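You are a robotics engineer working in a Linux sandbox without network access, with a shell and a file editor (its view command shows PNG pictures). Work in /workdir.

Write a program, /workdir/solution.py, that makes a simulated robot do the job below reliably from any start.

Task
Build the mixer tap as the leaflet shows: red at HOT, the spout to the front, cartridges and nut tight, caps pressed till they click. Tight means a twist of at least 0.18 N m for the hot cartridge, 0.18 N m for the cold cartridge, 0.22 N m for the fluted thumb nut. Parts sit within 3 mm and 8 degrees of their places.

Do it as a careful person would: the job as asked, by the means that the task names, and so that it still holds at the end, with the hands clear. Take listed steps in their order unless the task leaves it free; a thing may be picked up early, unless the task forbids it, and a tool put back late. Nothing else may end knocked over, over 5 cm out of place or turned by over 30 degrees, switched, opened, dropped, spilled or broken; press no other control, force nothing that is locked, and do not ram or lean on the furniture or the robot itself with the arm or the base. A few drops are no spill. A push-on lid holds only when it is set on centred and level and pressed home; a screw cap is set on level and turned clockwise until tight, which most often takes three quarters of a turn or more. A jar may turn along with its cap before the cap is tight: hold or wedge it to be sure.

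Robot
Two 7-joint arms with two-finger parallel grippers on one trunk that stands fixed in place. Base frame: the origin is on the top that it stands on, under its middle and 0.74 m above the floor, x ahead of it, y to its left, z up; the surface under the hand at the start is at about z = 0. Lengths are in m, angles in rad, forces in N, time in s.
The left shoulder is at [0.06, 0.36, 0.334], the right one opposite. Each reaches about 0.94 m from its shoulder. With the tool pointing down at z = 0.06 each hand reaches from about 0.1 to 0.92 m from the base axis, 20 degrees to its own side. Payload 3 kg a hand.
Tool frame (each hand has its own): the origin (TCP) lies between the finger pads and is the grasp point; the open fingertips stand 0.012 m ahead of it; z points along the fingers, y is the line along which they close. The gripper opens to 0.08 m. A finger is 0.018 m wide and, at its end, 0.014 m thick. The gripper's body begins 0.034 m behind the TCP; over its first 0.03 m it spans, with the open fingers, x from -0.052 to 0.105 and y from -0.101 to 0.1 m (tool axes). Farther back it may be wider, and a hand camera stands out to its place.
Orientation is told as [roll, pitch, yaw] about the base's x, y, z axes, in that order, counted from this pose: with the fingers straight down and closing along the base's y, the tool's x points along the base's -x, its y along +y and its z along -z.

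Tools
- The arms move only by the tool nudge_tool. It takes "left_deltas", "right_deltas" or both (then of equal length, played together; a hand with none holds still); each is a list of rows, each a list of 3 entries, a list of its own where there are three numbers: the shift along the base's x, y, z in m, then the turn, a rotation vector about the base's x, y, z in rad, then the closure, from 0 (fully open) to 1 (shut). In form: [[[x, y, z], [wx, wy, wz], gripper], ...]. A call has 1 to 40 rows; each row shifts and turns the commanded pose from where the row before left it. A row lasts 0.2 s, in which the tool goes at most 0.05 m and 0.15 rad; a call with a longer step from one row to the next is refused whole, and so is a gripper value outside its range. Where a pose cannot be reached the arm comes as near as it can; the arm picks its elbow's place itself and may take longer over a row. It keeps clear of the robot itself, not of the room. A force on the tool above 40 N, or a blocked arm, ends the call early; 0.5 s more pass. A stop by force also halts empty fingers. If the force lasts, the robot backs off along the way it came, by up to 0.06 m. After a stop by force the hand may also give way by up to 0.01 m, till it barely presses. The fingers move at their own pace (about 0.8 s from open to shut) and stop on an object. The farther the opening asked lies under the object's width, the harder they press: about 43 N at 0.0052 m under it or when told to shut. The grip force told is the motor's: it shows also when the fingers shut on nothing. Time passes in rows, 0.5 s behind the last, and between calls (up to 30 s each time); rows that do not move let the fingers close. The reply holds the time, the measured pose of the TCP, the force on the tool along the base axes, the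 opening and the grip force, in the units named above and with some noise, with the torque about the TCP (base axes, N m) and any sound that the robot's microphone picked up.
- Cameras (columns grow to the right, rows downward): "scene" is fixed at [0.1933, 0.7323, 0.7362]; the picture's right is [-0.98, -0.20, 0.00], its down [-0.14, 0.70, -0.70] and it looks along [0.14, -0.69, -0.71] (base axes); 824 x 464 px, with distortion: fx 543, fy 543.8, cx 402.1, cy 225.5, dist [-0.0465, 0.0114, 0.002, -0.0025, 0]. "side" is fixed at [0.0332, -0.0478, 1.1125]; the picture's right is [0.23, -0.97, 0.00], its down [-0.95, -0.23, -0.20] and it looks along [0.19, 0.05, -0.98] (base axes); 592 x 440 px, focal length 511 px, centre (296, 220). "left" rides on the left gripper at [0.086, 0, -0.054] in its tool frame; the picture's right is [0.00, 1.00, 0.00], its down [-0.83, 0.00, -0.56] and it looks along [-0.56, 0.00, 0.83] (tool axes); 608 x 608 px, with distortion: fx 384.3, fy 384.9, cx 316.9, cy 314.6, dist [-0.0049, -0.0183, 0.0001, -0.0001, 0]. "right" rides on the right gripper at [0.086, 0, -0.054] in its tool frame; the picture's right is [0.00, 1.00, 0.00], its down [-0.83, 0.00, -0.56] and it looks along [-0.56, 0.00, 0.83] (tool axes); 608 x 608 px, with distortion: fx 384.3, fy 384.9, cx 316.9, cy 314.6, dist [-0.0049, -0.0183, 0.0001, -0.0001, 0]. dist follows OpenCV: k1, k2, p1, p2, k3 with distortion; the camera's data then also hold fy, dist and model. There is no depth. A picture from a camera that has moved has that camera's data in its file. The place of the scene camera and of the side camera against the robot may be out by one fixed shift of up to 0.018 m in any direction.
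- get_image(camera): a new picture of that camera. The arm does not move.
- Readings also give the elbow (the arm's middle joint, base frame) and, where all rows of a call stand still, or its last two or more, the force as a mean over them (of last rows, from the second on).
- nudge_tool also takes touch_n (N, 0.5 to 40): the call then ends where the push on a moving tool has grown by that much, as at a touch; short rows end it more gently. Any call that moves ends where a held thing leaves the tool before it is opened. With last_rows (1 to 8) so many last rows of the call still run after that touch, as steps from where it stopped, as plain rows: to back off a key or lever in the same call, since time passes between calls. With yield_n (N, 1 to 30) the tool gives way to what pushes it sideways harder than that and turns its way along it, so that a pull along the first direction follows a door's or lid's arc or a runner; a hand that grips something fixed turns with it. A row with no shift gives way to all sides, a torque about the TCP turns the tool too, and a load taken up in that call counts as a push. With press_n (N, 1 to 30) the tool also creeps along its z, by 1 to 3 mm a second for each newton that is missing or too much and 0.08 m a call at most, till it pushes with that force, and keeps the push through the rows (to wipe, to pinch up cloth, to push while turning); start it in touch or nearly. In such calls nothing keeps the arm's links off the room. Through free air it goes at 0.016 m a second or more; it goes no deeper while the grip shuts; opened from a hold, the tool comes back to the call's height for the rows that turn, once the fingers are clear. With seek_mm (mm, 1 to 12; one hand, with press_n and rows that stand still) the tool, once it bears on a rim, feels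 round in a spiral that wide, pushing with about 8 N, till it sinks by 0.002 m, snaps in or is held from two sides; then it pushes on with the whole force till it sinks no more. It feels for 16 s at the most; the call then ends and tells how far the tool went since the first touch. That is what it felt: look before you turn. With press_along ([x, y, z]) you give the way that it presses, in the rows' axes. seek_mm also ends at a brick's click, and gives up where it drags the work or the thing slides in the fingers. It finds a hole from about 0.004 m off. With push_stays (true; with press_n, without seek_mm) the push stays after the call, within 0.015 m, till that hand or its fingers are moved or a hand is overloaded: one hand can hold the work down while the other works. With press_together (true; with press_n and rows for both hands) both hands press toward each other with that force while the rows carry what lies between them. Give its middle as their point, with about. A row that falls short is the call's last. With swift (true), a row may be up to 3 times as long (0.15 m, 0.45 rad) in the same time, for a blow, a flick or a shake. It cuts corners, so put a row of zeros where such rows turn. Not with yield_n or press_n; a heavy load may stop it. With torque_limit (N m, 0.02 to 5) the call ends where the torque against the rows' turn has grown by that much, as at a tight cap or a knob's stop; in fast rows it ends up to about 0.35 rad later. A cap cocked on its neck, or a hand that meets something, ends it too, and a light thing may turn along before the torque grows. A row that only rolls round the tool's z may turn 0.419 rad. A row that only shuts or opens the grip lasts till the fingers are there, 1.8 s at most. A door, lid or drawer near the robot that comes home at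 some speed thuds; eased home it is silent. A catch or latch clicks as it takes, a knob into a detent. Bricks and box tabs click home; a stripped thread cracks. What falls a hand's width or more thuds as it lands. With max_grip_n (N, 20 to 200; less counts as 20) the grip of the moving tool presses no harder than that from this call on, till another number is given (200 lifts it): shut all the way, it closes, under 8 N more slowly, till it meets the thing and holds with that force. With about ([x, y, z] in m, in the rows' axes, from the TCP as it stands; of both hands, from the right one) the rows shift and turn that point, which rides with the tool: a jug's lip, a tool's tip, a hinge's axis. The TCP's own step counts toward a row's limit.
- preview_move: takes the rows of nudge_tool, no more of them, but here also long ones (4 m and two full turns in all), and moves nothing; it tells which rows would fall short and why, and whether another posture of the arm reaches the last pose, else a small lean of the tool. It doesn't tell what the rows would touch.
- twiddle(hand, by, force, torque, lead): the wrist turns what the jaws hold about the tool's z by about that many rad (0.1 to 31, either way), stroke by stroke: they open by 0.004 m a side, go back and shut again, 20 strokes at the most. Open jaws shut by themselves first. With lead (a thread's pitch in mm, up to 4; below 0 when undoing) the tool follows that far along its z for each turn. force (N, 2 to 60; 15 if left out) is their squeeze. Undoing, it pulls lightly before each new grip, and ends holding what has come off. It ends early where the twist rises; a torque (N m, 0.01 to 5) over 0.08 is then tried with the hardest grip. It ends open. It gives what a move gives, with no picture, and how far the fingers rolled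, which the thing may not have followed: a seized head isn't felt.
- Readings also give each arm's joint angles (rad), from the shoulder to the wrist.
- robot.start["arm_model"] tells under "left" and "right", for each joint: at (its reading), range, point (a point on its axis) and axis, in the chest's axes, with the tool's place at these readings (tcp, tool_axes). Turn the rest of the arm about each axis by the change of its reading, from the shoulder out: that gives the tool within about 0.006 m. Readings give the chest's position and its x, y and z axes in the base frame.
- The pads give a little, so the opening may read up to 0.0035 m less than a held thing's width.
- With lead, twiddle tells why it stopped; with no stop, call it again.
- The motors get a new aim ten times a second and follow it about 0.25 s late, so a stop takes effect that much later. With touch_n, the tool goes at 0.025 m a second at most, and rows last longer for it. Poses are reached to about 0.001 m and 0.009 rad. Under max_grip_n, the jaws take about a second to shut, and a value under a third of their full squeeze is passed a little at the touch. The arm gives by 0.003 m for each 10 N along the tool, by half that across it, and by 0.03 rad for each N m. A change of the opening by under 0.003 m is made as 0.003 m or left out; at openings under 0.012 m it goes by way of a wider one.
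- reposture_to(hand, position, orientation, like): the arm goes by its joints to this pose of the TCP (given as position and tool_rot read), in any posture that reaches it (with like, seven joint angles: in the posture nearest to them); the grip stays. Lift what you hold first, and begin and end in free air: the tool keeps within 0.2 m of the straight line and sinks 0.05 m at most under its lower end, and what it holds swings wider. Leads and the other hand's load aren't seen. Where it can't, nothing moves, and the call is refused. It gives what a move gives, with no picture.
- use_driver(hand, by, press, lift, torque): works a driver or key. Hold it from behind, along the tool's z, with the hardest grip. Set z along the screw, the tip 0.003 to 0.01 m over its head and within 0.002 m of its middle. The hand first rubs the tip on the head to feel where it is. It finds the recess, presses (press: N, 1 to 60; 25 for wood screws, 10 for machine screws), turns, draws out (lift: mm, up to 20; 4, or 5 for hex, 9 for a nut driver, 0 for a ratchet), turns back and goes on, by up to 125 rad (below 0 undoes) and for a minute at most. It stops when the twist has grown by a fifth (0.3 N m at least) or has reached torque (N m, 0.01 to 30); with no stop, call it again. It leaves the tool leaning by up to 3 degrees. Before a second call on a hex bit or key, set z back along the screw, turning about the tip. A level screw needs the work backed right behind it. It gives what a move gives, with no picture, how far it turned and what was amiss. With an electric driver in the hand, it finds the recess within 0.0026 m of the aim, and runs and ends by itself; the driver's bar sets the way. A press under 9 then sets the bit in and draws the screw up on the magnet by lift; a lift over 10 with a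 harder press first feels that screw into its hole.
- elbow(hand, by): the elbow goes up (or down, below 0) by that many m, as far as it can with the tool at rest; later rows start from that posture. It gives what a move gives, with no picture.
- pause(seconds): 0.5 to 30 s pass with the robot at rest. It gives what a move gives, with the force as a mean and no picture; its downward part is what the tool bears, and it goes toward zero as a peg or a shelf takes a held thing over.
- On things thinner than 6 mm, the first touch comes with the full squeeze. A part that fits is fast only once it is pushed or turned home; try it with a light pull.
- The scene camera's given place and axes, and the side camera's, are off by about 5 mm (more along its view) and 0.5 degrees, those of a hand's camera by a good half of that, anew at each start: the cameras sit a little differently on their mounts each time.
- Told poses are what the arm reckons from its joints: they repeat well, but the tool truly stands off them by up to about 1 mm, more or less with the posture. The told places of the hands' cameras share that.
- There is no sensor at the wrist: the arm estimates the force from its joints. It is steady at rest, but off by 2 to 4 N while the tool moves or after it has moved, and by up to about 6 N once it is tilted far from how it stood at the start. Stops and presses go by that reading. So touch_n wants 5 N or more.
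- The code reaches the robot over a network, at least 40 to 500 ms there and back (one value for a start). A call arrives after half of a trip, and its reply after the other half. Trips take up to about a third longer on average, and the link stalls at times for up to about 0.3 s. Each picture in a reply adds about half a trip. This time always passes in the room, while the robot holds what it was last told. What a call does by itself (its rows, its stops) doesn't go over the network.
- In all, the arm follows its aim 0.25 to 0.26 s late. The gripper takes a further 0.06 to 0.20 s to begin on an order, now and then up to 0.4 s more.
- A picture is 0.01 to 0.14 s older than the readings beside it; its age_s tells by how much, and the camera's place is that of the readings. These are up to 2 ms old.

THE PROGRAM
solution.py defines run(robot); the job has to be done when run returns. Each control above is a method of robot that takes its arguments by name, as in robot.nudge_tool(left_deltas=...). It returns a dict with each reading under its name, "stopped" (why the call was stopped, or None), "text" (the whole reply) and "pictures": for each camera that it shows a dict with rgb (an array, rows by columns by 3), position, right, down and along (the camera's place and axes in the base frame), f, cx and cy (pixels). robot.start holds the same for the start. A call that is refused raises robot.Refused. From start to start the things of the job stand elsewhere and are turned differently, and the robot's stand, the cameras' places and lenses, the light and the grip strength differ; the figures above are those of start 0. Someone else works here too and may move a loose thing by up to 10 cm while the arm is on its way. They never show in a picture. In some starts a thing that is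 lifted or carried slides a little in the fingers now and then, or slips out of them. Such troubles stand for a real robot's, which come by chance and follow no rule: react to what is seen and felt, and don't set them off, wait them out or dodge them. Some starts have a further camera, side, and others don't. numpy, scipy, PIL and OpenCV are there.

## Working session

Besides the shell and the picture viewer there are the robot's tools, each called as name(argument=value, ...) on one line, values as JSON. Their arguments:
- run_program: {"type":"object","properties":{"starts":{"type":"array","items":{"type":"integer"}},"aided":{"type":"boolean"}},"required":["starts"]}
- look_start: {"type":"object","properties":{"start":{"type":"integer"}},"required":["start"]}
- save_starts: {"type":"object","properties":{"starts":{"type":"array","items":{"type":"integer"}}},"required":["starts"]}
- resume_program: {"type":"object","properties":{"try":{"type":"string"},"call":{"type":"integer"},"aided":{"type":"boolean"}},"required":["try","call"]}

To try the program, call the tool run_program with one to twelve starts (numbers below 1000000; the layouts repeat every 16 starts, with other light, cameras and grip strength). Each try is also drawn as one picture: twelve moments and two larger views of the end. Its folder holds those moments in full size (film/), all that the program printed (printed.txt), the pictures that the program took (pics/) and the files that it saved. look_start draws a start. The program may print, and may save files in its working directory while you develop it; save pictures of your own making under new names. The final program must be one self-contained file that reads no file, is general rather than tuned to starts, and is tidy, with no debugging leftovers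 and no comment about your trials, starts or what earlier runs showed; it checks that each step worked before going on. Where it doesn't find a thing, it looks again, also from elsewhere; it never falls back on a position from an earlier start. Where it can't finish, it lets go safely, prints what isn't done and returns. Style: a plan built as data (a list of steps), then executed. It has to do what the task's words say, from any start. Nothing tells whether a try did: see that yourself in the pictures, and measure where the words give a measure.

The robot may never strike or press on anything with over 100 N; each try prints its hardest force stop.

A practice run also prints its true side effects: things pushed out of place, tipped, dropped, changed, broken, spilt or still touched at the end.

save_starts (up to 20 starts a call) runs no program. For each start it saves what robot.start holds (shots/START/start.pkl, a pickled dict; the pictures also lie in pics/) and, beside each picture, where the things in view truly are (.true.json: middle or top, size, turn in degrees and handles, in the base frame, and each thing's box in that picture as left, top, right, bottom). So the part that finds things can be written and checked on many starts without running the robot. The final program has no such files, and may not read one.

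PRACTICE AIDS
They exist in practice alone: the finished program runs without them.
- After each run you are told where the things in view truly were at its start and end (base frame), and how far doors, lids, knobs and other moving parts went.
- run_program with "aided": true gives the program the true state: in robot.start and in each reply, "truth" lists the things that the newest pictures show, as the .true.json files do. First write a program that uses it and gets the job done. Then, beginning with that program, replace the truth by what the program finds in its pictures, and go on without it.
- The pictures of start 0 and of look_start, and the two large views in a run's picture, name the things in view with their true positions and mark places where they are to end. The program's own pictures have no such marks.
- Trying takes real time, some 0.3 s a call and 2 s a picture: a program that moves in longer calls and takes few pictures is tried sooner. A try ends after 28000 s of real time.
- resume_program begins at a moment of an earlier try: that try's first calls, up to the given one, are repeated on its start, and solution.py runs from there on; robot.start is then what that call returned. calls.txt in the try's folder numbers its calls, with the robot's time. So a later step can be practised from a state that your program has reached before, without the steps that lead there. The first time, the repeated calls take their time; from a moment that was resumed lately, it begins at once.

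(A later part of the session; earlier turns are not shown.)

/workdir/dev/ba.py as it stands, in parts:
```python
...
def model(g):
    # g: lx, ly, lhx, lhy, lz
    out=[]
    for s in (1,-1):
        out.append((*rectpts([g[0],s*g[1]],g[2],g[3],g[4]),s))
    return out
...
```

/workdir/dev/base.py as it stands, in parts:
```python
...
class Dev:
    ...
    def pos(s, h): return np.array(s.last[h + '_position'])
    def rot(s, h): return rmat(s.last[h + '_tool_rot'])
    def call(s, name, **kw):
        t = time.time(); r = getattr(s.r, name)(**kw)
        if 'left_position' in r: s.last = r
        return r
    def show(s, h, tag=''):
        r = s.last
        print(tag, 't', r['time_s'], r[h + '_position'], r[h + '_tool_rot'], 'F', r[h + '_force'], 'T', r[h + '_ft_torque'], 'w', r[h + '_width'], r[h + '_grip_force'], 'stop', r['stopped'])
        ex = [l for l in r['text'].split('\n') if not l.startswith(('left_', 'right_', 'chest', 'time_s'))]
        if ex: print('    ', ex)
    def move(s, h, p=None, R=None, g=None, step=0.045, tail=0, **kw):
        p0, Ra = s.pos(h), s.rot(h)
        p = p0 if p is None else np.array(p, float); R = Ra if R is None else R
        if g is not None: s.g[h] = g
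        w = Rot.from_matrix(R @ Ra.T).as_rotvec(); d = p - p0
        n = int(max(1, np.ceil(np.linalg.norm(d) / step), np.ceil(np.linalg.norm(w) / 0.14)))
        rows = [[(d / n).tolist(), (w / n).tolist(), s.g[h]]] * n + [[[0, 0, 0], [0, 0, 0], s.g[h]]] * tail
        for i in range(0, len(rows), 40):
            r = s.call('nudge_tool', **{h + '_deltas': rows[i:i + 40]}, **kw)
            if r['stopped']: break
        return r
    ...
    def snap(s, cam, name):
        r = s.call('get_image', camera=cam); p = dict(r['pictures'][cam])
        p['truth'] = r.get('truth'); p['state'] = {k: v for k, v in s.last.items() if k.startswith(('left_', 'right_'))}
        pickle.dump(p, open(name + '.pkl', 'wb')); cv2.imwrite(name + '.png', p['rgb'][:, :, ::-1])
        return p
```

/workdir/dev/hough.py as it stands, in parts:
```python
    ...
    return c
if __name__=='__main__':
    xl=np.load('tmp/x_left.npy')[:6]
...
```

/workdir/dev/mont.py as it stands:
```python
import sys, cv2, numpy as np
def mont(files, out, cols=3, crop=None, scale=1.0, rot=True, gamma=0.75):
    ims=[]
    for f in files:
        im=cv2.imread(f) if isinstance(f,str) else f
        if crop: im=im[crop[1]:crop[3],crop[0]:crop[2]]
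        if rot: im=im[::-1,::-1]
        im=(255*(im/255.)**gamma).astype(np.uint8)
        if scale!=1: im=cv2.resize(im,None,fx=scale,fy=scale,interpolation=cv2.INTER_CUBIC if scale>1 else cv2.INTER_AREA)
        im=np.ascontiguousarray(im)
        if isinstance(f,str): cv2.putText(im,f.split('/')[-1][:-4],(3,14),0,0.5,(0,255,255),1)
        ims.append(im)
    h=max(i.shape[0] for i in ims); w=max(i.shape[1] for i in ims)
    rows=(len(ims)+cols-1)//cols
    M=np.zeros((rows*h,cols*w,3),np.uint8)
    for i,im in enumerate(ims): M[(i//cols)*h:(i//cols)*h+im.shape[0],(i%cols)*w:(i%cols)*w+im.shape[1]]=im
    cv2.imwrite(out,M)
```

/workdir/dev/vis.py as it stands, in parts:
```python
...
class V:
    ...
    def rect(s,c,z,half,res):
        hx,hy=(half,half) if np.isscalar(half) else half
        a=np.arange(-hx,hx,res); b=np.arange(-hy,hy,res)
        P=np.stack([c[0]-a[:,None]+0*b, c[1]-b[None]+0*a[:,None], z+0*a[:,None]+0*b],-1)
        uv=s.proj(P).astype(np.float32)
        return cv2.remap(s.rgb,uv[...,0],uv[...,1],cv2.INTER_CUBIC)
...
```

```bash
cd /workdir; r=$(ls -d runs/*start0 | tail -1); cat $r/printed.txt | cut -c1-900 | sed 's/, / /g' | head -48
```

```text
go             t1.8 [520.7 420.5 49.9] [-0.001 0.0 -0.002] F [-0.1 0.2 -0.3] T [-0.15 -0.1 0.06] 0.0801 0.1  
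pause          t3.0 [520.3 420.2 50.0] [0.0 -0.001 -0.002] F [0.5 0.2 0.1] T [-0.12 -0.01 0.1] 0.0801 0.1  
pause          t4.3 [520.3 420.2 49.9] [0.0 0.0 -0.002] F [0.6 0.2 0.0] T [-0.12 0.0 0.09] 0.0801 0.0  
pause          t5.5 [520.3 420.2 49.9] [0.0 0.0 -0.002] F [0.6 0.2 0.0] T [-0.12 0.0 0.11] 0.0801 0.0  
[0 0 0]      t6.3 [520.3 420.2 49.9] [0.0 0.0 -0.002] F [0.5 0.1 0.0] T [-0.12 -0.01 0.1] 0.0801 0.0  
[0 0 0]      t7.3 [520.3 420.2 49.9] [0.0 0.0 -0.002] F [0.5 0.2 0.1] T [-0.12 -0.02 0.1] 0.0801 0.0  
[0 0 0]      t8.2 [520.3 420.2 49.9] [0.0 0.0 0.0] F [0.6 0.2 0.0] T [-0.11 -0.01 0.1] 0.0801 0.0  
[0.3 0 0]    t9.1 [520.3 420.2 49.9] [0.0 0.0 -0.002] F [0.5 0.2 0.0] T [-0.12 -0.01 0.1] 0.0801 0.0  
[0.3 0 0]    t10.0 [520.3 420.2 49.9] [0.0 0.0 -0.002] F [0.6 0.2 0.0] T [-0.12 -0.01 0.1] 0.0801 0.0  
[0.3 0 0]    t10.8 [521.2 420.5 50.2] [0.0 0.0 -0.002] F [-0.3 0.6 -0.1] T [-0.14 -0.06 0.13] 0.0801 0.1  
[0.3 0 0]    t11.7 [521.1 420.5 50.2] [0.0 -0.001 -0.002] F [-0.3 0.6 -0.1] T [-0.14 -0.05 0.14] 0.0801 0.0  
[-0.3 0 0]   t12.7 [521.1 420.5 50.2] [0.0 -0.001 -0.002] F [-0.3 0.6 -0.1] T [-0.14 -0.05 0.13] 0.0801 0.0  
[-0.3 0 0]   t13.6 [521.1 420.5 50.2] [0.0 -0.001 0.0] F [-0.3 0.6 -0.1] T [-0.15 -0.06 0.14] 0.0801 0.1  
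[-0.3 0 0]   t14.4 [520.0 420.2 50.0] [0.0 -0.001 -0.002] F [0.5 0.9 0.4] T [-0.22 0.1 0.15] 0.0801 0.0  
[-0.3 0 0]   t15.3 [520.0 420.2 50.1] [0.0 -0.001 -0.002] F [0.4 0.9 0.4] T [-0.22 0.09 0.15] 0.0801 0.0  
[0 1.0 0]    t16.2 [520.0 421.3 49.8] [0.0 -0.001 -0.002] F [0.8 0.6 0.0] T [-0.17 0.09 0.16] 0.0801 0.0  
[0 1.0 0]    t17.1 [519.8 422.2 50.1] [0.0 -0.001 -0.002] F [1.5 0.4 -0.2] T [-0.1 0.16 0.12] 0.0801 0.0  
[0 1.0 0]    t18.0 [520.6 423.3 49.8] [0.0 -0.001 -0.002] F [1.6 0.8 -0.4] T [-0.14 0.11 0.12] 0.0801 0.1  
[0 -1.0 0]   t18.9 [520.8 421.8 50.1] [0.0 -0.001 -0.002] F [0.7 1.0 -1.1] T [-0.12 0.06 0.17] 0.0801 0.0  
[0 -1.0 0]   t19.8 [519.8 420.6 49.9] [0.0 0.0 0.0] F [0.9 1.5 -0.5] T [-0.11 0.16 0.25] 0.0801 0.1  
[0 -1.0 0]   t20.7 [520.1 419.5 49.8] [0.0 -0.001 0.0] F [0.7 1.9 -0.3] T [-0.24 0.13 0.22] 0.0801 0.0  
[0 0 10.0]   t21.6 [519.8 419.4 60.3] [0.0 -0.001 -0.002] F [1.0 0.6 -0.8] T [-0.25 0.17 -0.06] 0.0801 0.2  
[0 0 -10.0]  t22.5 [520.2 419.5 50.2] [0.0 -0.001 0.0] F [-0.1 0.7 0.4] T [-0.17 0.03 0.09] 0.0801 0.0  
[0 0 10.0]   t23.4 [520.4 419.7 60.0] [0.0 -0.001 -0.002] F [0.5 1.3 -0.8] T [-0.33 0.12 0.03] 0.0801 0.1  
[0 0 -10.0]  t24.3 [520.5 419.5 50.0] [0.0 0.0 0.0] F [0.7 0.4 0.3] T [-0.15 0.15 0.09] 0.0801 0.0  
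[40.0 0 0]   t25.4 [560.4 419.8 49.9] [0.0 0.002 -0.002] F [-0.4 1.2 -0.3] T [-0.14 -0.14 0.14] 0.0801 0.1  
[-40.0 0 0]  t26.5 [519.6 420.4 49.6] [0.0 -0.003 -0.002] F [2.1 -0.6 0.2] T [-0.08 0.26 -0.09] 0.0801 0.1  
[40.0 0 0]   t27.6 [560.3 419.4 50.1] [0.0 0.002 -0.002] F [-0.5 1.0 -0.1] T [-0.18 0.0 0.09] 0.0801 0.0  
[-40.0 0 0]  t28.7 [519.6 419.7 49.8] [0.0 -0.003 0.0] F [1.0 0.0 -0.4] T [0.07 0.21 0.08] 0.0801 0.0  
[0 0 0]      t29.6 [519.9 419.6 49.8] [0.0 0.0 0.0] F [1.0 0.1 -0.3] T [0.08 0.2 0.1] 0.0801 0.0  
[0 0 0]      t30.5 [520.4 419.8 50.1] [-0.002 0.007 0.0] F [1.5 0.8 -0.7] T [-0.1 0.33 0.11] 0.0801 0.0  
[0 0 0]      t31.5 [520.0 419.7 49.8] [0.0 0.0 0.0] F [1.2 1.1 -0.7] T [-0.32 0.14 0.09] 0.0801 0.1  
[0 0 0]      t32.4 [520.1 419.7 50.0] [0.0 0.0 0.0] F [1.2 1.0 -0.7] T [-0.31 0.14 0.1] 0.0801 0.1  
fix            t33.2 [520.1 419.7 49.9] [0.0 0.0 0.0] F [1.1 1.1 -0.7] T [-0.33 0.14 0.1] 0.0801 0.2  
fix            t34.3 [519.8 420.8 49.8] [0.0 0.0 0.0] F [0.8 0.7 -0.6] T [-0.28 0.23 0.02] 0.0801 0.1  
fix            t35.2 [520.0 419.4 49.9] [0.0 0.0 0.0] F [1.0 0.7 -0.7] T [-0.19 0.29 0.04] 0.0801 0.1  
shut           t37.1 [519.9 419.7 50.5] [0.0 0.0 -0.002] F [1.0 1.3 -0.8] T [-0.28 0.27 0.05] 0.0 33.4  
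[0 0 -60.0]  t40.7 [520.2 420.3 12.5] [0.0 0.0 0.0] F [-0.1 1.2 1.3] T [-0.32 -0.01 0.01] 0.0 33.7 stopped in row 14 (left hand): the force on the tool changed by as much as was asked; the commanded pose now lies on the row's line as far along as the tool got ["stopped in row 14 (left hand): the force on the tool changed by as much as was asked; the commanded pose now lies on the row's line as far along as the tool got"]
pause          t41.9 [520.2 420.3 12.5] [0.0 0.0 -0.002] F [-0.1 1.3 1.2] T [-0.31 -0.01 0.01] 0.0 33.8  
[0 0 0]      t43.2 [520.2 420.2 12.5] [0.0 0.0 -0.002] F [-0.2 1.3 1.2] T [-0.32 -0.01 0.01] 0.0 32.6  
[0 0 5.0]    t44.1 [520.1 418.9 17.3] [0.0 -0.002 0.0] F [-0.2 0.9 -0.8] T [-0.26 -0.08 0.05] 0.0 32.9  
[0 0 0]      t45.4 [520.0 419.8 17.0] [0.0 0.0 0.0] F [0.0 0.8 -0.9] T [-0.28 -0.04 0.08] 0.0 33.0  
[0 0 -10.0]  t48.6 [520.0 419.8 12.6] [0.0 0.0 0.0] F [0.6 0.6 0.8] T [-0.22 0.05 0.15] 0.0 33.3 stopped in row 12 (left hand): the force on the tool changed by as much as was asked; the commanded pose now lies on the row's line as far along as the tool got ["stopped in row 12 (left hand): the force on the tool changed by as much as was asked; the commanded pose now lies on the row's line as far along as the tool got"]
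[0 0 0]      t49.9 [520.0 419.8 12.6] [0.0 0.0 0.0] F [0.6 0.6 0.6] T [-0.22 0.05 0.16] 0.0 33.3  
[0 0 5.0]    t50.8 [519.9 419.8 17.1] [0.0 -0.002 -0.002] F [1.2 1.2 -0.8] T [-0.4 0.23 0.06] 0.0 33.4  
[0 0 0]      t52.1 [519.9 419.9 17.1] [0.0 0.0 -0.002] F [1.3 1.2 -0.8] T [-0.4 0.23 0.07] 0.0 33.1  
[0 0 -1.0]   t53.4 [519.8 420.0 16.5] [0.0 0.0 0.0] F [1.0 0.8 -0.3] T [-0.35 0.23 -0.02] 0.0 34.1  
[0 0 -1.0]   t54.7 [519.8 419.8 15.4] [0.0 0.0 0.0] F [0.3 0.9 -0.1] T [-0.37 0.14 0.01] 0.0 32.9  
```

```bash
cd /workdir; r=$(ls -d runs/*start0 | tail -1); cat $r/printed.txt | cut -c1-700 | sed 's/, / /g' | tail -n +49 | head -13
```

```text
[0 0 -1.0]   t56.1 [519.9 419.8 14.3] [0.0 0.0 0.0] F [0.3 0.5 0.2] T [-0.32 0.04 -0.05] 0.0 33.4  
[0 0 -1.0]   t57.4 [520.3 419.9 13.4] [0.0 0.0 0.0] F [1.1 0.9 0.2] T [-0.32 0.16 -0.1] 0.0 33.3  
[0 0 -1.0]   t58.7 [520.0 419.8 12.6] [0.0 0.0 0.0] F [0.2 0.4 0.6] T [-0.25 0.08 -0.07] 0.0 32.9  
[0 0 -1.0]   t60.0 [520.0 419.8 12.6] [0.0 -0.002 0.0] F [-0.7 0.2 2.9] T [-0.24 0.09 -0.07] 0.0 32.9  
[0 0 -1.0]   t61.3 [520.0 419.8 12.6] [0.0 -0.002 0.0] F [-1.7 0.1 5.6] T [-0.26 0.11 -0.05] 0.0 32.5  
[0 0 -1.0]   t62.6 [520.0 419.8 12.6] [0.0 -0.002 0.0] F [-2.6 -0.1 8.2] T [-0.26 0.13 -0.06] 0.0 33.4  
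[0 0 10.0]   t63.5 [520.0 420.0 19.3] [0.0 -0.002 -0.002] F [1.5 0.5 -1.7] T [-0.15 0.23 0.18] 0.0 32.6  
[0 0 0]      t67.2 [520.1 419.8 12.5] [0.0 -0.002 0.0] F [-0.7 0.6 6.8] T [-0.24 0.18 0.09] 0.0 33.5  
[0 0 0]      t68.4 [520.1 419.8 12.5] [0.0 -0.002 0.0] F [-0.7 0.7 6.8] T [-0.25 0.17 0.1] 0.0 33.6  
[0 0 0]      t72.1 [520.1 419.8 12.5] [0.0 -0.002 0.0] F [-5.6 0.0 19.9] T [-0.25 0.26 0.1] 0.0 32.7  
[0 0 0]      t73.4 [520.1 419.8 12.5] [0.0 -0.002 0.0] F [-5.7 0.0 19.9] T [-0.26 0.25 0.09] 0.0 33.6  
[0 0 10.0]   t74.3 [519.7 420.1 14.6] [0.0 0.0 -0.002] F [0.3 1.0 -0.1] T [-0.12 0.18 0.19] 0.0 32.8  
{'stopped': None 'text': 'left hand would fall short: row 1 2 (row 1: joint 4 6 at its end (1 is at the shoulder); short by 0.145 m and 0.0 rad; another posture of the arm reaches the last pose)' 'left hand would fall short': 'row 1 2 (row 1: joint 4 6 at its end (1 is at the shoulder); short by 0.145 m and 0.0 rad; another posture of the arm reaches the last pose)' 'truth': [{'name': 'wide flange' 'centre': [0.416 0.374 0.005] 'size': [0.052 0.052 0.01] 'yaw': -162.0 'tilt': 0 'foot_top_z': [0.0 0.01]} {'name': 'seal ring' 'centre': [0.239 0.346 0.027] 'size': [0.03 0.03 0.005] 'yaw': -62.0 'tilt': 0 'foot_top_z': [0.024 0.029]} {'name': 'bell shroud' 'centre':
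```

```bash
cd /workdir; cat > dev/man.py <<'EOF'
class Man(Dev):
    def __init__(s, robot):
        super().__init__(robot); s.c={h:s.pos(h) for h in s.g}; s.k=0; s.y={h:s.last[h+'_tool_rot'][2] for h in s.g}
    def sh(s,h,tag):
        r=s.last; print(f"{tag:12s} t{r['time_s']:.0f}", (s.pos(h)*1000).round(1).tolist(), r[h+'_tool_rot'], 'F',r[h+'_force'],'T',r[h+'_ft_torque'],'w',r[h+'_width'],r[h+'_grip_force'], [l[:330] for l in r['text'].split('\n') if not l.startswith(('left_','right_','chest','time_s','left joints','right joints'))] or '')
    def rows(s,h,rows,**kw):
        return s.call('nudge_tool',**{h+'_deltas':[[[float(x) for x in a],[float(x) for x in b],s.g[h]] for a,b in rows]},**kw)
    def go(s,h,p=None,yaw=None,z=None,step=0.045,w=None,**kw):
        p=s.c[h].copy() if p is None else np.array(p,float)
        if len(p)==2: p=np.r_[p,s.c[h][2]]
        if z is not None: p[2]=z
        if w is not None: s.g[h]=1-w/0.08
        yaw=s.y[h] if yaw is None else yaw
        d=p-s.c[h]; a=yaw-s.y[h]; n=int(max(1,np.ceil(np.linalg.norm(d)/step),np.ceil(abs(a)/0.14)))
        r=s.rows(h,[(d/n,(0,0,a/n))]*n,**kw); s.c[h]=p; s.y[h]=yaw
        if r['stopped']: s.c[h][2]=s.pos(h)[2]
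        return r
    def width(s,h,w,**kw):
        s.g[h]=1-w/0.08; return s.rows(h,[((0,0,0),(0,0,0))],**kw)
    def tr(s,h,name):
        s.k+=1; p=s.snap(h,f'{s.k:02d}{name}')
        P=s.pos(h)
        print('   truth',[(t['name'],t['centre'],t['yaw'],t['tilt'],t['foot_top_z']) for t in p['truth'] or [] if np.hypot(*(np.array(t['centre'])-P)[:2])<0.03])
    def pick(s,h,name,xy,z,yaw,wo,wc=0,**kw):
        s.go(h,z=0.16); s.go(h,xy,yaw,w=wo); s.go(h,z=z+0.05); s.tr(h,name+'_pre'); s.go(h,z=z,step=0.02); s.sh(h,name+' down')
        s.width(h,wc,**kw); s.sh(h,'grip'); s.tr(h,name+'_grip'); s.go(h,z=z+0.03,step=0.01); s.sh(h,'lift'); s.go(h,z=0.16); s.tr(h,name+'_held')
    def put(s,h,name,xy,z0,z1,yaw):
        s.go(h,xy,yaw); s.go(h,z=z0,step=0.025); s.sh(h,'hover'); s.tr(h,name+'_hover'); s.go(h,z=z1,step=0.002,touch_n=6); s.sh(h,'touch'); s.tr(h,name+'_in')
    def press(s,h,n,rows=8,**kw):
        s.rows(h,[((0,0,0),(0,0,0))]*rows,press_n=n,**kw); s.sh(h,f'press{n}'); s.c[h][2]=s.pos(h)[2]-max(0,s.last[h+'_force'][2])*0.0003
    def leave(s,h,name,w):
        s.width(h,w); s.go(h,z=s.c[h][2]+0.05,step=0.02); s.sh(h,'left'); s.tr(h,name+'_done')
EOF
cat > dev/e5.py <<'EOF'
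def run(robot):
    d = Man(robot); h='left'; H=[0.36915,0.0474]; Y=-1.57
    d.go('right',[0.45,-0.45,0.35])
    d.pick(h,'flange',[0.4163,0.3735],0.0138,Y,0.07)
    d.put(h,'flange',H,0.072,0.030,Y); d.leave(h,'flange',0.062)
    d.pick(h,'seal',[0.2391,0.346],0.036,-1.08,0.045,0.0285)
    d.put(h,'seal',H,0.07,0.052,Y); d.leave(h,'seal',0.04)
    d.pick(h,'cart',[0.2642,0.2982],0.040,-1.08,0.045)
    d.put(h,'cart',H,0.092,0.06,Y)
    d.press(h,6)
EOF
cat dev/base.py dev/man.py dev/e5.py > solution.py
```

```text
(no output)
```

run_program(starts=[0], aided=true)

```text
start 0: the program ran to its end; ended at 71 s after 53 calls; force stops 0; side effects: none; picture: runs/006_start0/film.png
truly, at the start (base frame, m): wide flange middle [0.416, 0.374, 0.005], turned -162.0 degrees; seal ring middle [0.239, 0.346, 0.027], turned -62.0 degrees; bell shroud middle [0.419, 0.202, 0.022], turned -146.0 degrees; spindle bush middle [0.091, 0.0, 0.006], turned 59.0 degrees; cross handle middle [0.122, 0.138, 0.007], turned 32.0 degrees; slip ring middle [0.289, 0.251, 0.027], turned -62.0 degrees; wide flange middle [0.325, -0.433, 0.005], turned 21.0 degrees; seal ring middle [0.17, -0.241, 0.027], turned -76.0 degrees; bell shroud middle [0.27, -0.125, 0.022], turned -177.0 degrees; spindle bush middle [0.291, -0.217, 0.006], turned -59.0 degrees; cross handle middle [0.456, 0.099, 0.007], turned -169.0 degrees; slip ring middle [0.196, -0.346, 0.027], turned -76.0 degrees; swivel spout middle [0.258, 0.068, 0.023], turned -168.0 degrees; hot cartridge middle [0.264, 0.299, 0.034], turned -62.0 degrees; index cap middle [0.46, 0.308, 0.006], turned -88.0 degrees; cold cartridge middle [0.183, -0.293, 0.034], turned -76.0 degrees
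truly, at the end (base frame, m): wide flange middle [0.37, 0.048, 0.029], turned -162.0 degrees; seal ring middle [0.239, 0.346, 0.027], turned -62.0 degrees; bell shroud middle [0.419, 0.202, 0.022], turned -146.0 degrees; spindle bush middle [0.091, 0.0, 0.006], turned 59.0 degrees; cross handle middle [0.122, 0.138, 0.007], turned 32.0 degrees; slip ring middle [0.289, 0.251, 0.027], turned -62.0 degrees; wide flange middle [0.325, -0.433, 0.005], turned 21.0 degrees; seal ring middle [0.17, -0.241, 0.027], turned -76.0 degrees; bell shroud middle [0.27, -0.125, 0.022], turned -177.0 degrees; spindle bush middle [0.291, -0.217, 0.006], turned -59.0 degrees; cross handle middle [0.456, 0.099, 0.007], turned -169.0 degrees; slip ring middle [0.196, -0.346, 0.027], turned -76.0 degrees; swivel spout middle [0.258, 0.068, 0.023], turned -168.0 degrees; hot cartridge middle [0.264, 0.299, 0.034], turned -62.0 degrees; index cap middle [0.46, 0.308, 0.006], turned -88.0 degrees; cold cartridge middle [0.183, -0.293, 0.034], turned -76.0 degrees
flange', [0.416, 0.374, 0.151], -162.0, 0, [0.146, 0.156])]
hover        t20 [368.9, 47.0, 71.3] [0.0, -0.002, -1.567] F [0.9, 0.9, 0.4] T [-0.19, 0.26, 0.21] w 0.0498 42.7 
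   truth [('wide flange', [0.369, 0.048, 0.063], -162.0, 0, [0.058, 0.068])]
touch        t25 [369.2, 46.9, 37.3] [0.0, -0.002, -1.567] F [0.6, 0.2, 0.2] T [-0.22, 0.11, 0.11] w 0.0498 42.7 ["stopped in row 19 (left hand): the force on the tool changed by as much as was asked; the commanded pose now lies on the row's line, as far along as the tool got"]
   truth [('wide flange', [0.37, 0.048, 0.029], -162.0, 0, [0.024, 0.034])]
left         t27 [368.9, 47.3, 88.0] [0.0, -0.002, -1.567] F [0.6, 0.3, -1.6] T [-0.1, 0.16, -0.1] w 0.0618 0.0 
   truth [('wide flange', [0.37, 0.048, 0.029], -162.0, 0, [0.024, 0.034])]
   truth [('slip ring', [0.289, 0.251, 0.027], -62.0, 0, [0.024, 0.029])]
seal down    t35 [287.7, 241.1, 86.2] [-0.01, 0.011, -1.248] F [0.9, 0.3, 0.9] T [-0.07, 0.12, 0.09] w 0.0447 0.0 
grip         t36 [287.7, 241.2, 86.0] [-0.01, 0.011, -1.248] F [1.0, 0.3, 0.8] T [-0.08, 0.12, 0.07] w 0.0288 0.1 
   truth [('slip ring', [0.289, 0.251, 0.027], -62.0, 0, [0.024, 0.029])]
lift         t38 [287.3, 241.0, 116.2] [-0.01, 0.011, -1.248] F [1.1, 0.5, -1.6] T [-0.19, 0.13, 0.0] w 0.0288 0.1 
   truth [('slip ring', [0.289, 0.251, 0.027], -62.0, 0, [0.024, 0.029])]
hover        t44 [418.2, -57.3, 119.4] [-0.012, 0.009, -1.735] F [0.7, 0.9, 1.1] T [-0.21, 0.16, 0.09] w 0.0288 0.0 
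   truth []
touch        t46 [418.6, -57.6, 102.3] [-0.012, 0.007, -1.735] F [1.6, 0.4, 0.6] T [-0.14, 0.15, 0.06] w 0.0288 0.1 
   truth []
left         t49 [417.9, -57.1, 152.5] [-0.012, 0.007, -1.735] F [0.2, 1.4, -2.0] T [-0.22, 0.02, 0.04] w 0.0396 0.0 
   truth []
   truth []
cart down    t55 [312.8, 192.8, 89.8] [-0.007, 0.011, -1.25] F [0.3, 1.3, 0.2] T [-0.24, 0.14, 0.02] w 0.0447 0.1 
grip         t57 [312.8, 192.8, 90.0] [-0.007, 0.011, -1.25] F [0.3, 1.4, 0.0] T [-0.24, 0.13, 0.02] w 0.0 33.7 
   truth []
lift         t59 [312.7, 193.2, 120.6] [-0.007, 0.011, -1.25] F [1.0, 0.0, -1.0] T [-0.09, 0.26, 0.07] w 0.0 32.9 
   truth []
hover        t64 [418.4, -57.6, 141.9] [-0.013, 0.007, -1.733] F [0.3, 1.1, -0.2] T [-0.33, 0.17, 0.26] w 0.0 33.0 
   truth []
touch        t68 [418.3, -57.6, 109.5] [-0.011, 0.007, -1.735] F [0.4, 0.7, 0.0] T [-0.14, -0.01, 0.03] w 0.0 33.8 
   truth []
press6       t71 [418.3, -57.4, 98.4] [-0.011, 0.007, -1.735] F [0.4, 0.7, 0.8] T [-0.04, 0.05, 0.15] w 0.0 33.0
```

```bash
cd /workdir; cat > dev/show.sh <<'EOF'
#!/bin/bash
cd /workdir; r=$(ls -d runs/* | tail -1); echo $r; tail -1 $r/calls.txt; cat $r/printed.txt | sed 's/, / /g; s/the commanded pose now lies.*got//' | cut -c1-${W:-420}
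python3 -c "
import sys,glob; sys.path.insert(0,'dev')
from mont import mont
mont(sorted(glob.glob('$r/[0-9]*.png')),'tmp/a.png',6,(167,270,467,600),1.0)
"
EOF
chmod +x dev/show.sh; dev/show.sh
```

```text
runs/006_start0
53 70.6 s nudge_tool
   truth [('wide flange' [0.416 0.374 0.005] -162.0 0 [0.0 0.01])]
flange down  t10 [416.4 373.5 13.5] [0.0 0.0 -1.568] F [-0.7 0.4 0.7] T [-0.09 0.14 0.08] w 0.0699 0.1 
grip         t12 [416.0 373.4 13.4] [0.0 0.0 -1.568] F [-0.8 0.7 0.7] T [-0.12 0.12 0.1] w 0.0498 42.8 
   truth [('wide flange' [0.416 0.374 0.005] -162.0 0 [0.0 0.01])]
lift         t14 [416.0 373.6 43.9] [0.0 0.0 -1.568] F [0.8 0.6 -0.1] T [-0.37 0.2 0.18] w 0.0498 42.7 
   truth [('wide flange' [0.416 0.374 0.151] -162.0 0 [0.146 0.156])]
hover        t20 [368.9 47.0 71.3] [0.0 -0.002 -1.567] F [0.9 0.9 0.4] T [-0.19 0.26 0.21] w 0.0498 42.7 
   truth [('wide flange' [0.369 0.048 0.063] -162.0 0 [0.058 0.068])]
touch        t25 [369.2 46.9 37.3] [0.0 -0.002 -1.567] F [0.6 0.2 0.2] T [-0.22 0.11 0.11] w 0.0498 42.7 ["stopped in row 19 (left hand): the force on the tool changed by as much as was asked; "]
   truth [('wide flange' [0.37 0.048 0.029] -162.0 0 [0.024 0.034])]
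left         t27 [368.9 47.3 88.0] [0.0 -0.002 -1.567] F [0.6 0.3 -1.6] T [-0.1 0.16 -0.1] w 0.0618 0.0 
   truth [('wide flange' [0.37 0.048 0.029] -162.0 0 [0.024 0.034])]
   truth [('slip ring' [0.289 0.251 0.027] -62.0 0 [0.024 0.029])]
seal down    t35 [287.7 241.1 86.2] [-0.01 0.011 -1.248] F [0.9 0.3 0.9] T [-0.07 0.12 0.09] w 0.0447 0.0 
grip         t36 [287.7 241.2 86.0] [-0.01 0.011 -1.248] F [1.0 0.3 0.8] T [-0.08 0.12 0.07] w 0.0288 0.1 
   truth [('slip ring' [0.289 0.251 0.027] -62.0 0 [0.024 0.029])]
lift         t38 [287.3 241.0 116.2] [-0.01 0.011 -1.248] F [1.1 0.5 -1.6] T [-0.19 0.13 0.0] w 0.0288 0.1 
   truth [('slip ring' [0.289 0.251 0.027] -62.0 0 [0.024 0.029])]
hover        t44 [418.2 -57.3 119.4] [-0.012 0.009 -1.735] F [0.7 0.9 1.1] T [-0.21 0.16 0.09] w 0.0288 0.0 
   truth []
touch        t46 [418.6 -57.6 102.3] [-0.012 0.007 -1.735] F [1.6 0.4 0.6] T [-0.14 0.15 0.06] w 0.0288 0.1 
   truth []
left         t49 [417.9 -57.1 152.5] [-0.012 0.007 -1.735] F [0.2 1.4 -2.0] T [-0.22 0.02 0.04] w 0.0396 0.0 
   truth []
   truth []
cart down    t55 [312.8 192.8 89.8] [-0.007 0.011 -1.25] F [0.3 1.3 0.2] T [-0.24 0.14 0.02] w 0.0447 0.1 
grip         t57 [312.8 192.8 90.0] [-0.007 0.011 -1.25] F [0.3 1.4 0.0] T [-0.24 0.13 0.02] w 0.0 33.7 
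   truth []
lift         t59 [312.7 193.2 120.6] [-0.007 0.011 -1.25] F [1.0 0.0 -1.0] T [-0.09 0.26 0.07] w 0.0 32.9 
   truth []
hover        t64 [418.4 -57.6 141.9] [-0.013 0.007 -1.733] F [0.3 1.1 -0.2] T [-0.33 0.17 0.26] w 0.0 33.0 
   truth []
touch        t68 [418.3 -57.6 109.5] [-0.011 0.007 -1.735] F [0.4 0.7 0.0] T [-0.14 -0.01 0.03] w 0.0 33.8 
   truth []
press6       t71 [418.3 -57.4 98.4] [-0.011 0.007 -1.735] F [0.4 0.7 0.8] T [-0.04 0.05 0.15] w 0.0 33.0 
```

View /workdir/tmp/a.png

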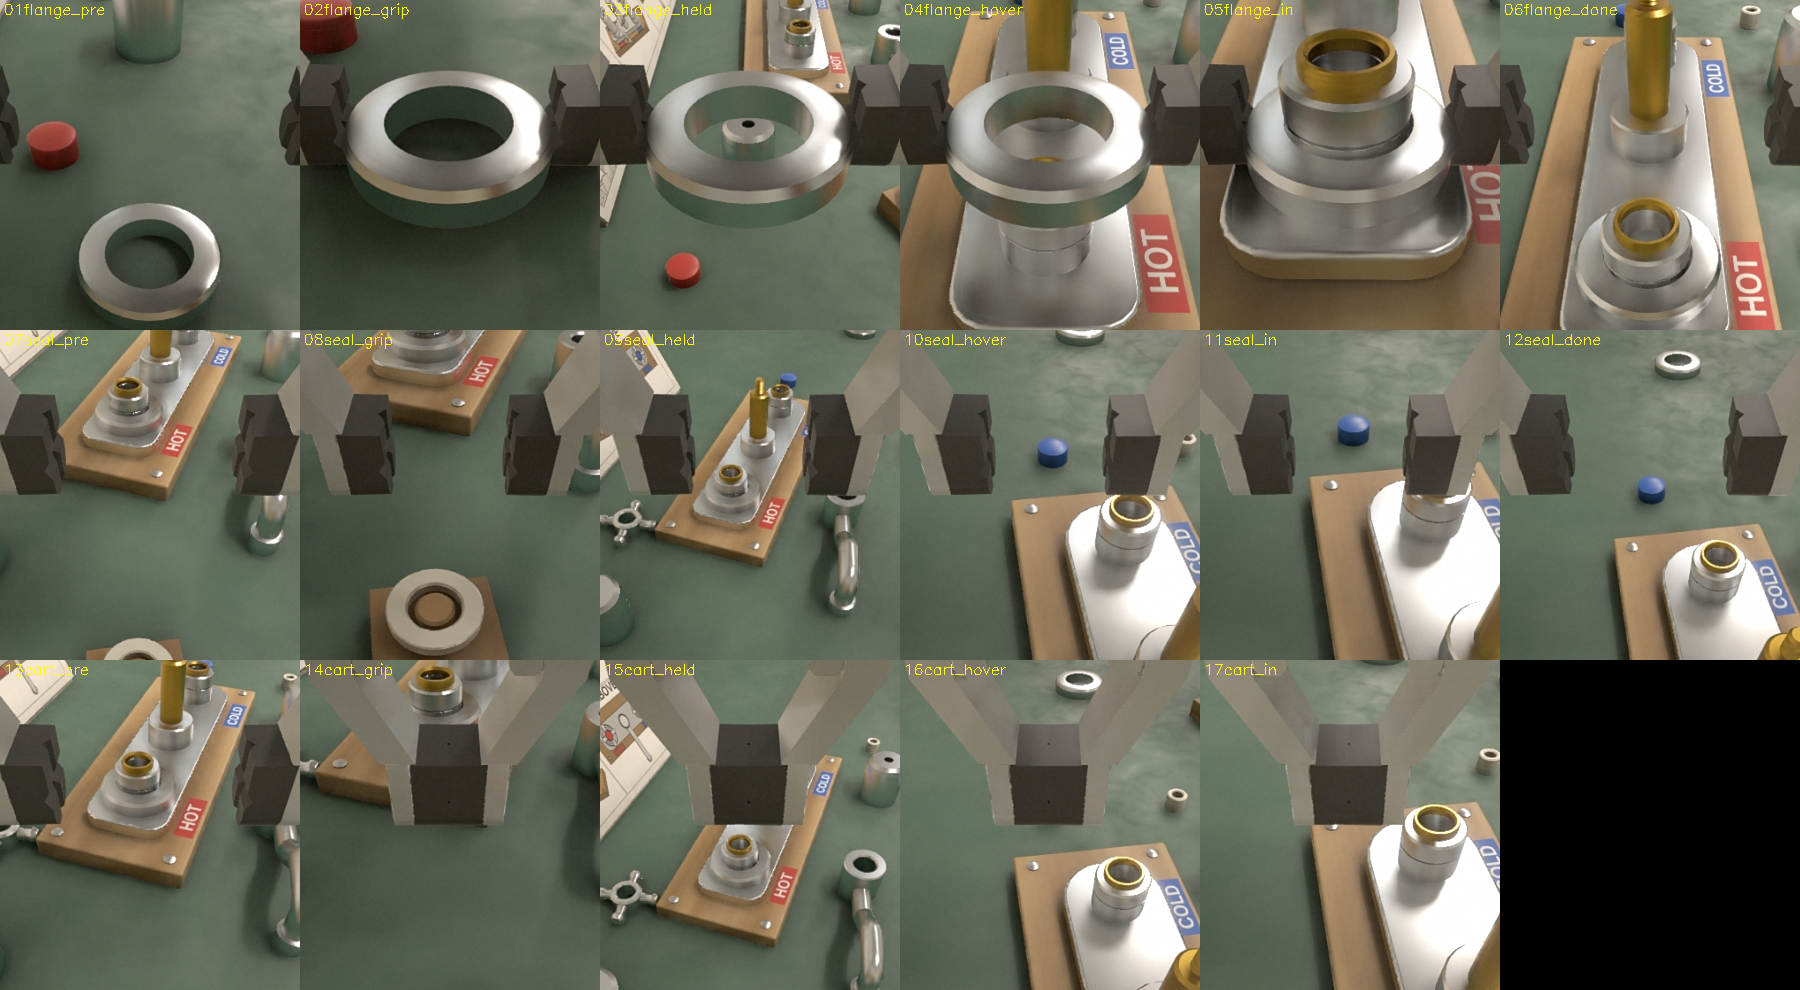

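```bash
cd /workdir; cat > dev/kin.py <<'EOF'
import numpy as np, pickle
from scipy.spatial.transform import Rotation as Rot
def turn(axis, angle):
    K = np.cross(np.eye(3), axis); a = np.asarray(angle, float)[..., None, None]
    return np.eye(3) + np.sin(a) * K + (1 - np.cos(a)) * (K @ K)
def apply(R, v): return (R @ np.asarray(v)[..., None])[..., 0]
def angle_about(axis, u, v):
    return np.arctan2(np.cross(u, v) @ axis, np.sum(u * v, -1) - (u @ axis) * (v @ axis))
def angles_for_dot(axis, u, v, want):
    base = angle_about(axis, u, v)
    size = np.linalg.norm(np.cross(u, axis), axis=-1) * np.linalg.norm(np.cross(v, axis), axis=-1)
    c = (want - (u @ axis) * (v @ axis)) / (size + 1e-12)
    off = np.arccos(np.where(abs(c) <= 1, c, np.nan))
    return base - off, base + off
class Chain:
    def __init__(s, model, chest, axes):
        A = np.array(axes).T
        s.at = np.array(model['at']); s.lo, s.hi = np.array(model['range']).T
        s.point = np.array(model['point']) @ A.T + chest
        s.axis = np.array(model['axis']) @ A.T; s.axis /= np.linalg.norm(s.axis, axis=1)[:, None]
        s.tcp = A @ model['tcp'] + chest
        s.tool = Rot.from_matrix(A @ np.array(model['tool_axes']).T).as_matrix()
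    def forward(s, q):
        q = np.asarray(q, float); R = np.eye(3); p = s.point[0] + np.zeros(q.shape[:-1] + (3,)); pts, axes = [], []
        for i, nxt in enumerate([*s.point[1:], s.tcp]):
            R = R @ turn(s.axis[i], q[..., i] - s.at[i]); pts.append(p); axes.append(R @ s.axis[i]); p = p + R @ (nxt - s.point[i])
        return p, R @ s.tool, np.stack(pts, -2), np.stack(axes, -2)
    def inverse(s, p, R, n=72):
        a, pt = s.axis, s.point; S, E, W = pt[1], pt[3], pt[5]
        d7 = np.linspace(s.lo[6], s.hi[6], n) - s.at[6]
        R7 = R @ s.tool.T; R6 = R7 @ turn(a[6], -d7)
        back = S - (p + R7 @ (pt[6] - s.tcp) + R6 @ (W - pt[6]))
        want = (np.sum((S - E) ** 2) + np.sum((W - E) ** 2) - np.sum(back ** 2, -1)) / 2
        out = []
        for d4 in angles_for_dot(a[3], W - E, S - E, want):
            fore = apply(turn(a[3], -d4), S - E) - (W - E); hand = apply(R6.swapaxes(1, 2), back)
            for d6 in angles_for_dot(a[5], hand, a[4], fore @ a[4]):
                d5 = angle_about(a[4], apply(turn(a[5], d6), hand), fore)
                R3 = R6 @ turn(a[5], -d6) @ turn(a[4], -d5) @ turn(a[3], -d4); upper = R3 @ a[2]
                for d2 in angles_for_dot(a[1], a[2], a[0], upper @ a[0]):
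                    d1 = angle_about(a[0], turn(a[1], d2) @ a[2], upper)
                    rest = turn(a[1], -d2) @ turn(a[0], -d1) @ R3
                    d3 = angle_about(a[2], a[3], rest @ a[3])
                    out.append(np.stack([d1, d2, d3, d4, d5, d6, d7], -1))
        mid = (s.lo + s.hi) / 2
        q = (np.vstack(out) + s.at - mid + np.pi) % (2 * np.pi) - np.pi + mid
        return q[np.all((q >= s.lo - 1e-6) & (q <= s.hi + 1e-6), 1)]
def chains(d): return {h: Chain(d['arm_model'][h], np.array(d['chest position']), d['chest axes']) for h in ('left', 'right')}
if __name__ == '__main__':
    import time, glob, json
    np.set_printoptions(precision=2, suppress=True, linewidth=150)
    R0 = np.diag([-1., 1, -1]); C = chains(pickle.load(open('shots/0/start.pkl', 'rb')))
    p, R, _, _ = C['left'].forward([2.414, 0.607, -1.536, 2.37, 0.798, 0.922, 1.929]); print(p * 1000, Rot.from_matrix(R @ R0).as_euler('xyz'))
    p, R, _, _ = C['right'].forward([-0.93, -0.932, 1.854, 2.206, 1.145, 1.012, 1.826]); print(p * 1000, Rot.from_matrix(R @ R0).as_euler('xyz'))
    t = time.time(); q = C['left'].inverse(np.array([.3, .1, .05]), R0); print(time.time() - t, len(q), abs(C['left'].forward(q)[0] - [.3, .1, .05]).max())
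    c = C['left']
    for z in (0.036, 0.13):
      for r in (0.12, 0.14, 0.16, 0.18, 0.2, 0.23, 0.26, 0.3, 0.35,0.7,0.75,0.78,0.8):
        Q = np.vstack([c.inverse(np.array([0.06 + r, 0.36, z]), turn([0, 0, 1.], y) @ R0) for y in np.arange(-3.14, 3.14, .4)])
        if len(Q):
            m = np.minimum(Q - c.lo, c.hi - Q).min(1); e = c.forward(Q)[2][:, 3]; ok = e[:, 2] > 0.4
            k = np.argmax(np.where(ok, np.minimum(m, .3) + .1 * e[:, 2], -1)); print(z, r, len(Q), Q[k], round(m[k], 2), e[k], c.forward(Q[k])[2][5])
        else: print(z, r, 'none')
EOF
python3 dev/kin.py
```

```text
[365.11 -19.88 199.69] [-0.   0.   1.6]
[365.96  70.14 119.72] [-0.  -0.  -1.6]
0.00211334228515625 74 4.524915665894691e-05
0.036 0.12 105 [-0.32  0.18  0.09  3.01 -2.83  0.05 -0.83] 0.02 [0.19 0.4  0.63] [0.26 0.41 0.24]
0.036 0.14 281 [ 0.25  0.19 -0.03  2.96  2.79  0.01 -0.5 ] 0.08 [0.2  0.33 0.63] [0.27 0.31 0.24]
0.036 0.16 414 [ 0.18  0.21  0.04  2.91  2.73 -0.02  0.63] 0.13 [0.2  0.33 0.63] [0.29 0.31 0.24]
0.036 0.18 530 [ 0.1   0.23  0.11  2.86  2.68 -0.06 -0.02] 0.18 [0.21 0.34 0.62] [0.31 0.31 0.24]
0.036 0.2 657 [ 0.02  0.26  0.18  2.81  2.63 -0.09  0.71] 0.23 [0.22 0.34 0.62] [0.33 0.3  0.24]
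0.036 0.23 1078 [ 0.1   0.3  -0.31  2.73 -2.5  -0.15 -0.83] 0.3 [0.23 0.37 0.61] [0.35 0.42 0.24]
0.036 0.26 1152 [ 0.39  0.36 -0.65  2.74 -2.06 -0.24  0.3 ] 0.3 [0.24 0.34 0.61] [0.34 0.44 0.24]
0.036 0.3 1322 [ 0.25  0.43 -0.38  2.49 -2.58 -0.29  1.75] 0.28 [0.26 0.34 0.59] [0.43 0.41 0.24]
0.036 0.35 1174 [-0.92  0.36  0.67  2.74 -1.11  0.25  0.87] 0.3 [0.21 0.47 0.61] [0.35 0.42 0.24]
0.036 0.7 374 [ 0.    0.87 -0.    1.54  0.    0.73 -0.34] 0.86 [0.35 0.36 0.47] [0.67 0.36 0.24]
0.036 0.75 262 [ 0.    1.03 -0.    1.23  0.    0.88 -0.34] 0.69 [0.37 0.36 0.42] [0.72 0.36 0.24]
0.036 0.78 192 [-2.65 -1.52  1.94  0.89  1.29  1.31 -3.49] 0.16 [0.38 0.28 0.32] [0.76 0.33 0.24]
0.036 0.8 133 [ 0.27  1.59 -1.16  0.49  1.21  1.36 -3.33] 0.14 [0.38 0.35 0.29] [0.77 0.34 0.24]
0.13 0.12 none
0.13 0.14 242 [ 2.53  0.28 -2.7   3.01 -2.83 -0.41 -1.15] 0.03 [0.07 0.32 0.66] [0.28 0.4  0.34]
0.13 0.16 548 [-2.32  0.26  2.5   2.95  2.76 -0.42  0.54] 0.08 [0.09 0.41 0.66] [0.3  0.31 0.34]
0.13 0.18 590 [-2.12  0.23  2.29  2.9   2.72 -0.43 -1.31] 0.14 [0.1  0.41 0.65] [0.31 0.31 0.34]
0.13 0.2 532 [ 1.93  0.2  -2.09  2.83 -2.73 -0.44 -0.83] 0.13 [0.12 0.31 0.65] [0.34 0.41 0.34]
0.13 0.23 474 [ 1.57  0.17 -1.7   2.73 -2.75 -0.46  0.71] 0.11 [0.14 0.32 0.65] [0.37 0.4  0.34]
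0.13 0.26 424 [ 1.18  0.18 -1.3   2.64 -2.75 -0.49 -0.75] 0.09 [0.16 0.32 0.64] [0.4  0.4  0.34]
0.13 0.3 840 [ 2.01  1.21 -1.64  2.91  1.42  1.24 -0.83] 0.13 [0.01 0.06 0.45] [0.3  0.29 0.34]
0.13 0.35 646 [ 1.83  1.25 -1.59  2.76  1.43  1.29 -3.24] 0.28 [0.06 0.05 0.43] [0.36 0.29 0.34]
0.13 0.7 383 [ 0.    0.7  -0.    1.58  0.    0.86 -0.34] 1.03 [0.33 0.36 0.52] [0.67 0.36 0.34]
0.13 0.75 296 [ 0.    0.87 -0.    1.28  0.    1.   -0.34] 0.86 [0.35 0.36 0.48] [0.72 0.36 0.34]
0.13 0.78 197 [ 0.    1.01 -0.01  1.02  0.    1.11 -0.34] 0.72 [0.37 0.36 0.43] [0.75 0.36 0.34]
0.13 0.8 189 [-2.75 -1.47  1.81  0.68  1.32  1.5  -3.41] 0.11 [0.38 0.31 0.34] [0.78 0.34 0.34]
```

```bash
cd /workdir; cat > dev/truth.py <<'EOF'
import json,glob,numpy as np
def truth(s):
    T={}
    for f in glob.glob(f'/workdir/shots/{s}/pics/*.true.json'):
        for t in json.load(open(f))['things']: T[(t['name'],tuple(t['centre']))]=t
    return list(T.values())
EOF
python3 -c "
import sys; sys.path.insert(0,'dev')
from truth import *
for s in range(16):
    o=[]
    for t in truth(s):
        c=np.array(t['centre'][:2]); l=np.linalg.norm(c-[.06,.36]); r=np.linalg.norm(c-[.06,-.36])
        if min(l,r)<0.29 and max(l,r)>0.72: o.append('%s(%.2f,%.2f) %.3f/%.3f'%(t['name'][:6],*c,l,r))
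        elif min(l,r)<0.17 or np.linalg.norm(c)<0.14: o.append('*%s(%.2f,%.2f) %.3f/%.3f'%(t['name'][:6],*c,l,r))
    print(s,o)
"
python3 -c "
import sys; sys.path.insert(0,'dev')
from vis import *
from mont import mont
ims=[]
for s in range(16):
    d=pickle.load(open(f'shots/{s}/start.pkl','rb'))
    cam=min(('scene','side'),key=lambda c:d['pictures'][c]['along'][2]); v=V(d['pictures'][cam])
    ims.append(v.rect([0.36,0.0],0,(0.44,0.8),0.0035)[:,:,::-1])
mont(ims,'tmp/a.png',4,rot=False)
"
```

```text
0 ['seal r(0.24,0.35) 0.180/0.728', '*spindl(0.09,0.00) 0.361/0.361', 'wide f(0.33,-0.43) 0.836/0.275', '*seal r(0.17,-0.24) 0.611/0.162', '*slip r(0.20,-0.35) 0.719/0.137', '*cold c(0.18,-0.29) 0.664/0.140']
1 ['seal r(0.18,0.45) 0.153/0.819', '*slip r(0.21,0.34) 0.147/0.718', '*slip r(0.09,-0.20) 0.564/0.160', 'hot ca(0.20,0.40) 0.141/0.768', 'index (0.28,0.41) 0.229/0.802']
2 ['*seal r(0.15,0.22) 0.163/0.590', 'cross (0.32,0.32) 0.264/0.727', 'spindl(0.26,-0.38) 0.769/0.201', 'slip r(0.34,-0.42) 0.833/0.288']
3 ['seal r(0.31,0.40) 0.256/0.803', 'cross (0.24,-0.39) 0.769/0.183', 'hot ca(0.29,0.35) 0.234/0.749']
4 ['*bell s(0.13,-0.24) 0.601/0.140', 'slip r(0.25,-0.41) 0.796/0.199', 'cold c(0.27,-0.36) 0.750/0.208']
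5 ['seal r(0.18,0.51) 0.193/0.881', '*spindl(0.18,0.32) 0.131/0.688', 'slip r(0.20,0.41) 0.145/0.779', '*cross (0.11,-0.02) 0.387/0.340', 'hot ca(0.19,0.46) 0.162/0.830']
6 ['*wide f(0.09,-0.06) 0.421/0.301', 'seal r(0.14,-0.47) 0.835/0.140', 'slip r(0.20,-0.56) 0.935/0.248', 'cold c(0.17,-0.52) 0.885/0.194']
7 ['seal r(0.33,0.32) 0.275/0.730', 'spindl(0.28,0.39) 0.223/0.780', 'slip r(0.35,-0.40) 0.813/0.290', 'cold c(0.34,-0.35) 0.762/0.281']
8 ['seal r(0.19,0.40) 0.137/0.772', 'cross (0.22,0.55) 0.250/0.927', 'hot ca(0.21,0.35) 0.152/0.728']
9 ['seal r(0.25,0.41) 0.197/0.789', '*cross (0.05,0.21) 0.145/0.575', 'hot ca(0.27,0.35) 0.211/0.745']
10 ['wide f(0.23,-0.49) 0.862/0.208', 'slip r(0.23,-0.36) 0.745/0.172']
11 ['*seal r(0.18,-0.25) 0.621/0.164', 'spindl(0.19,-0.44) 0.806/0.150', 'slip r(0.20,-0.36) 0.729/0.135', '*cold c(0.19,-0.30) 0.675/0.140']
12 ['seal r(0.20,0.59) 0.271/0.964', 'slip r(0.17,0.49) 0.170/0.856', 'swivel(0.24,0.35) 0.179/0.730', 'hot ca(0.18,0.54) 0.219/0.909']
13 ['*bell s(0.11,-0.07) 0.437/0.291', 'seal r(0.25,-0.35) 0.734/0.187', 'slip r(0.19,-0.44) 0.814/0.157', 'cold c(0.22,-0.40) 0.773/0.164']
14 ['slip r(0.28,-0.40) 0.791/0.225', 'cold c(0.27,-0.35) 0.737/0.209']
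15 ['seal r(0.26,0.46) 0.224/0.842', '*bell s(0.10,0.23) 0.133/0.597', 'slip r(0.27,0.35) 0.214/0.742', 'wide f(0.30,-0.41) 0.806/0.247', 'hot ca(0.27,0.40) 0.212/0.791']
```

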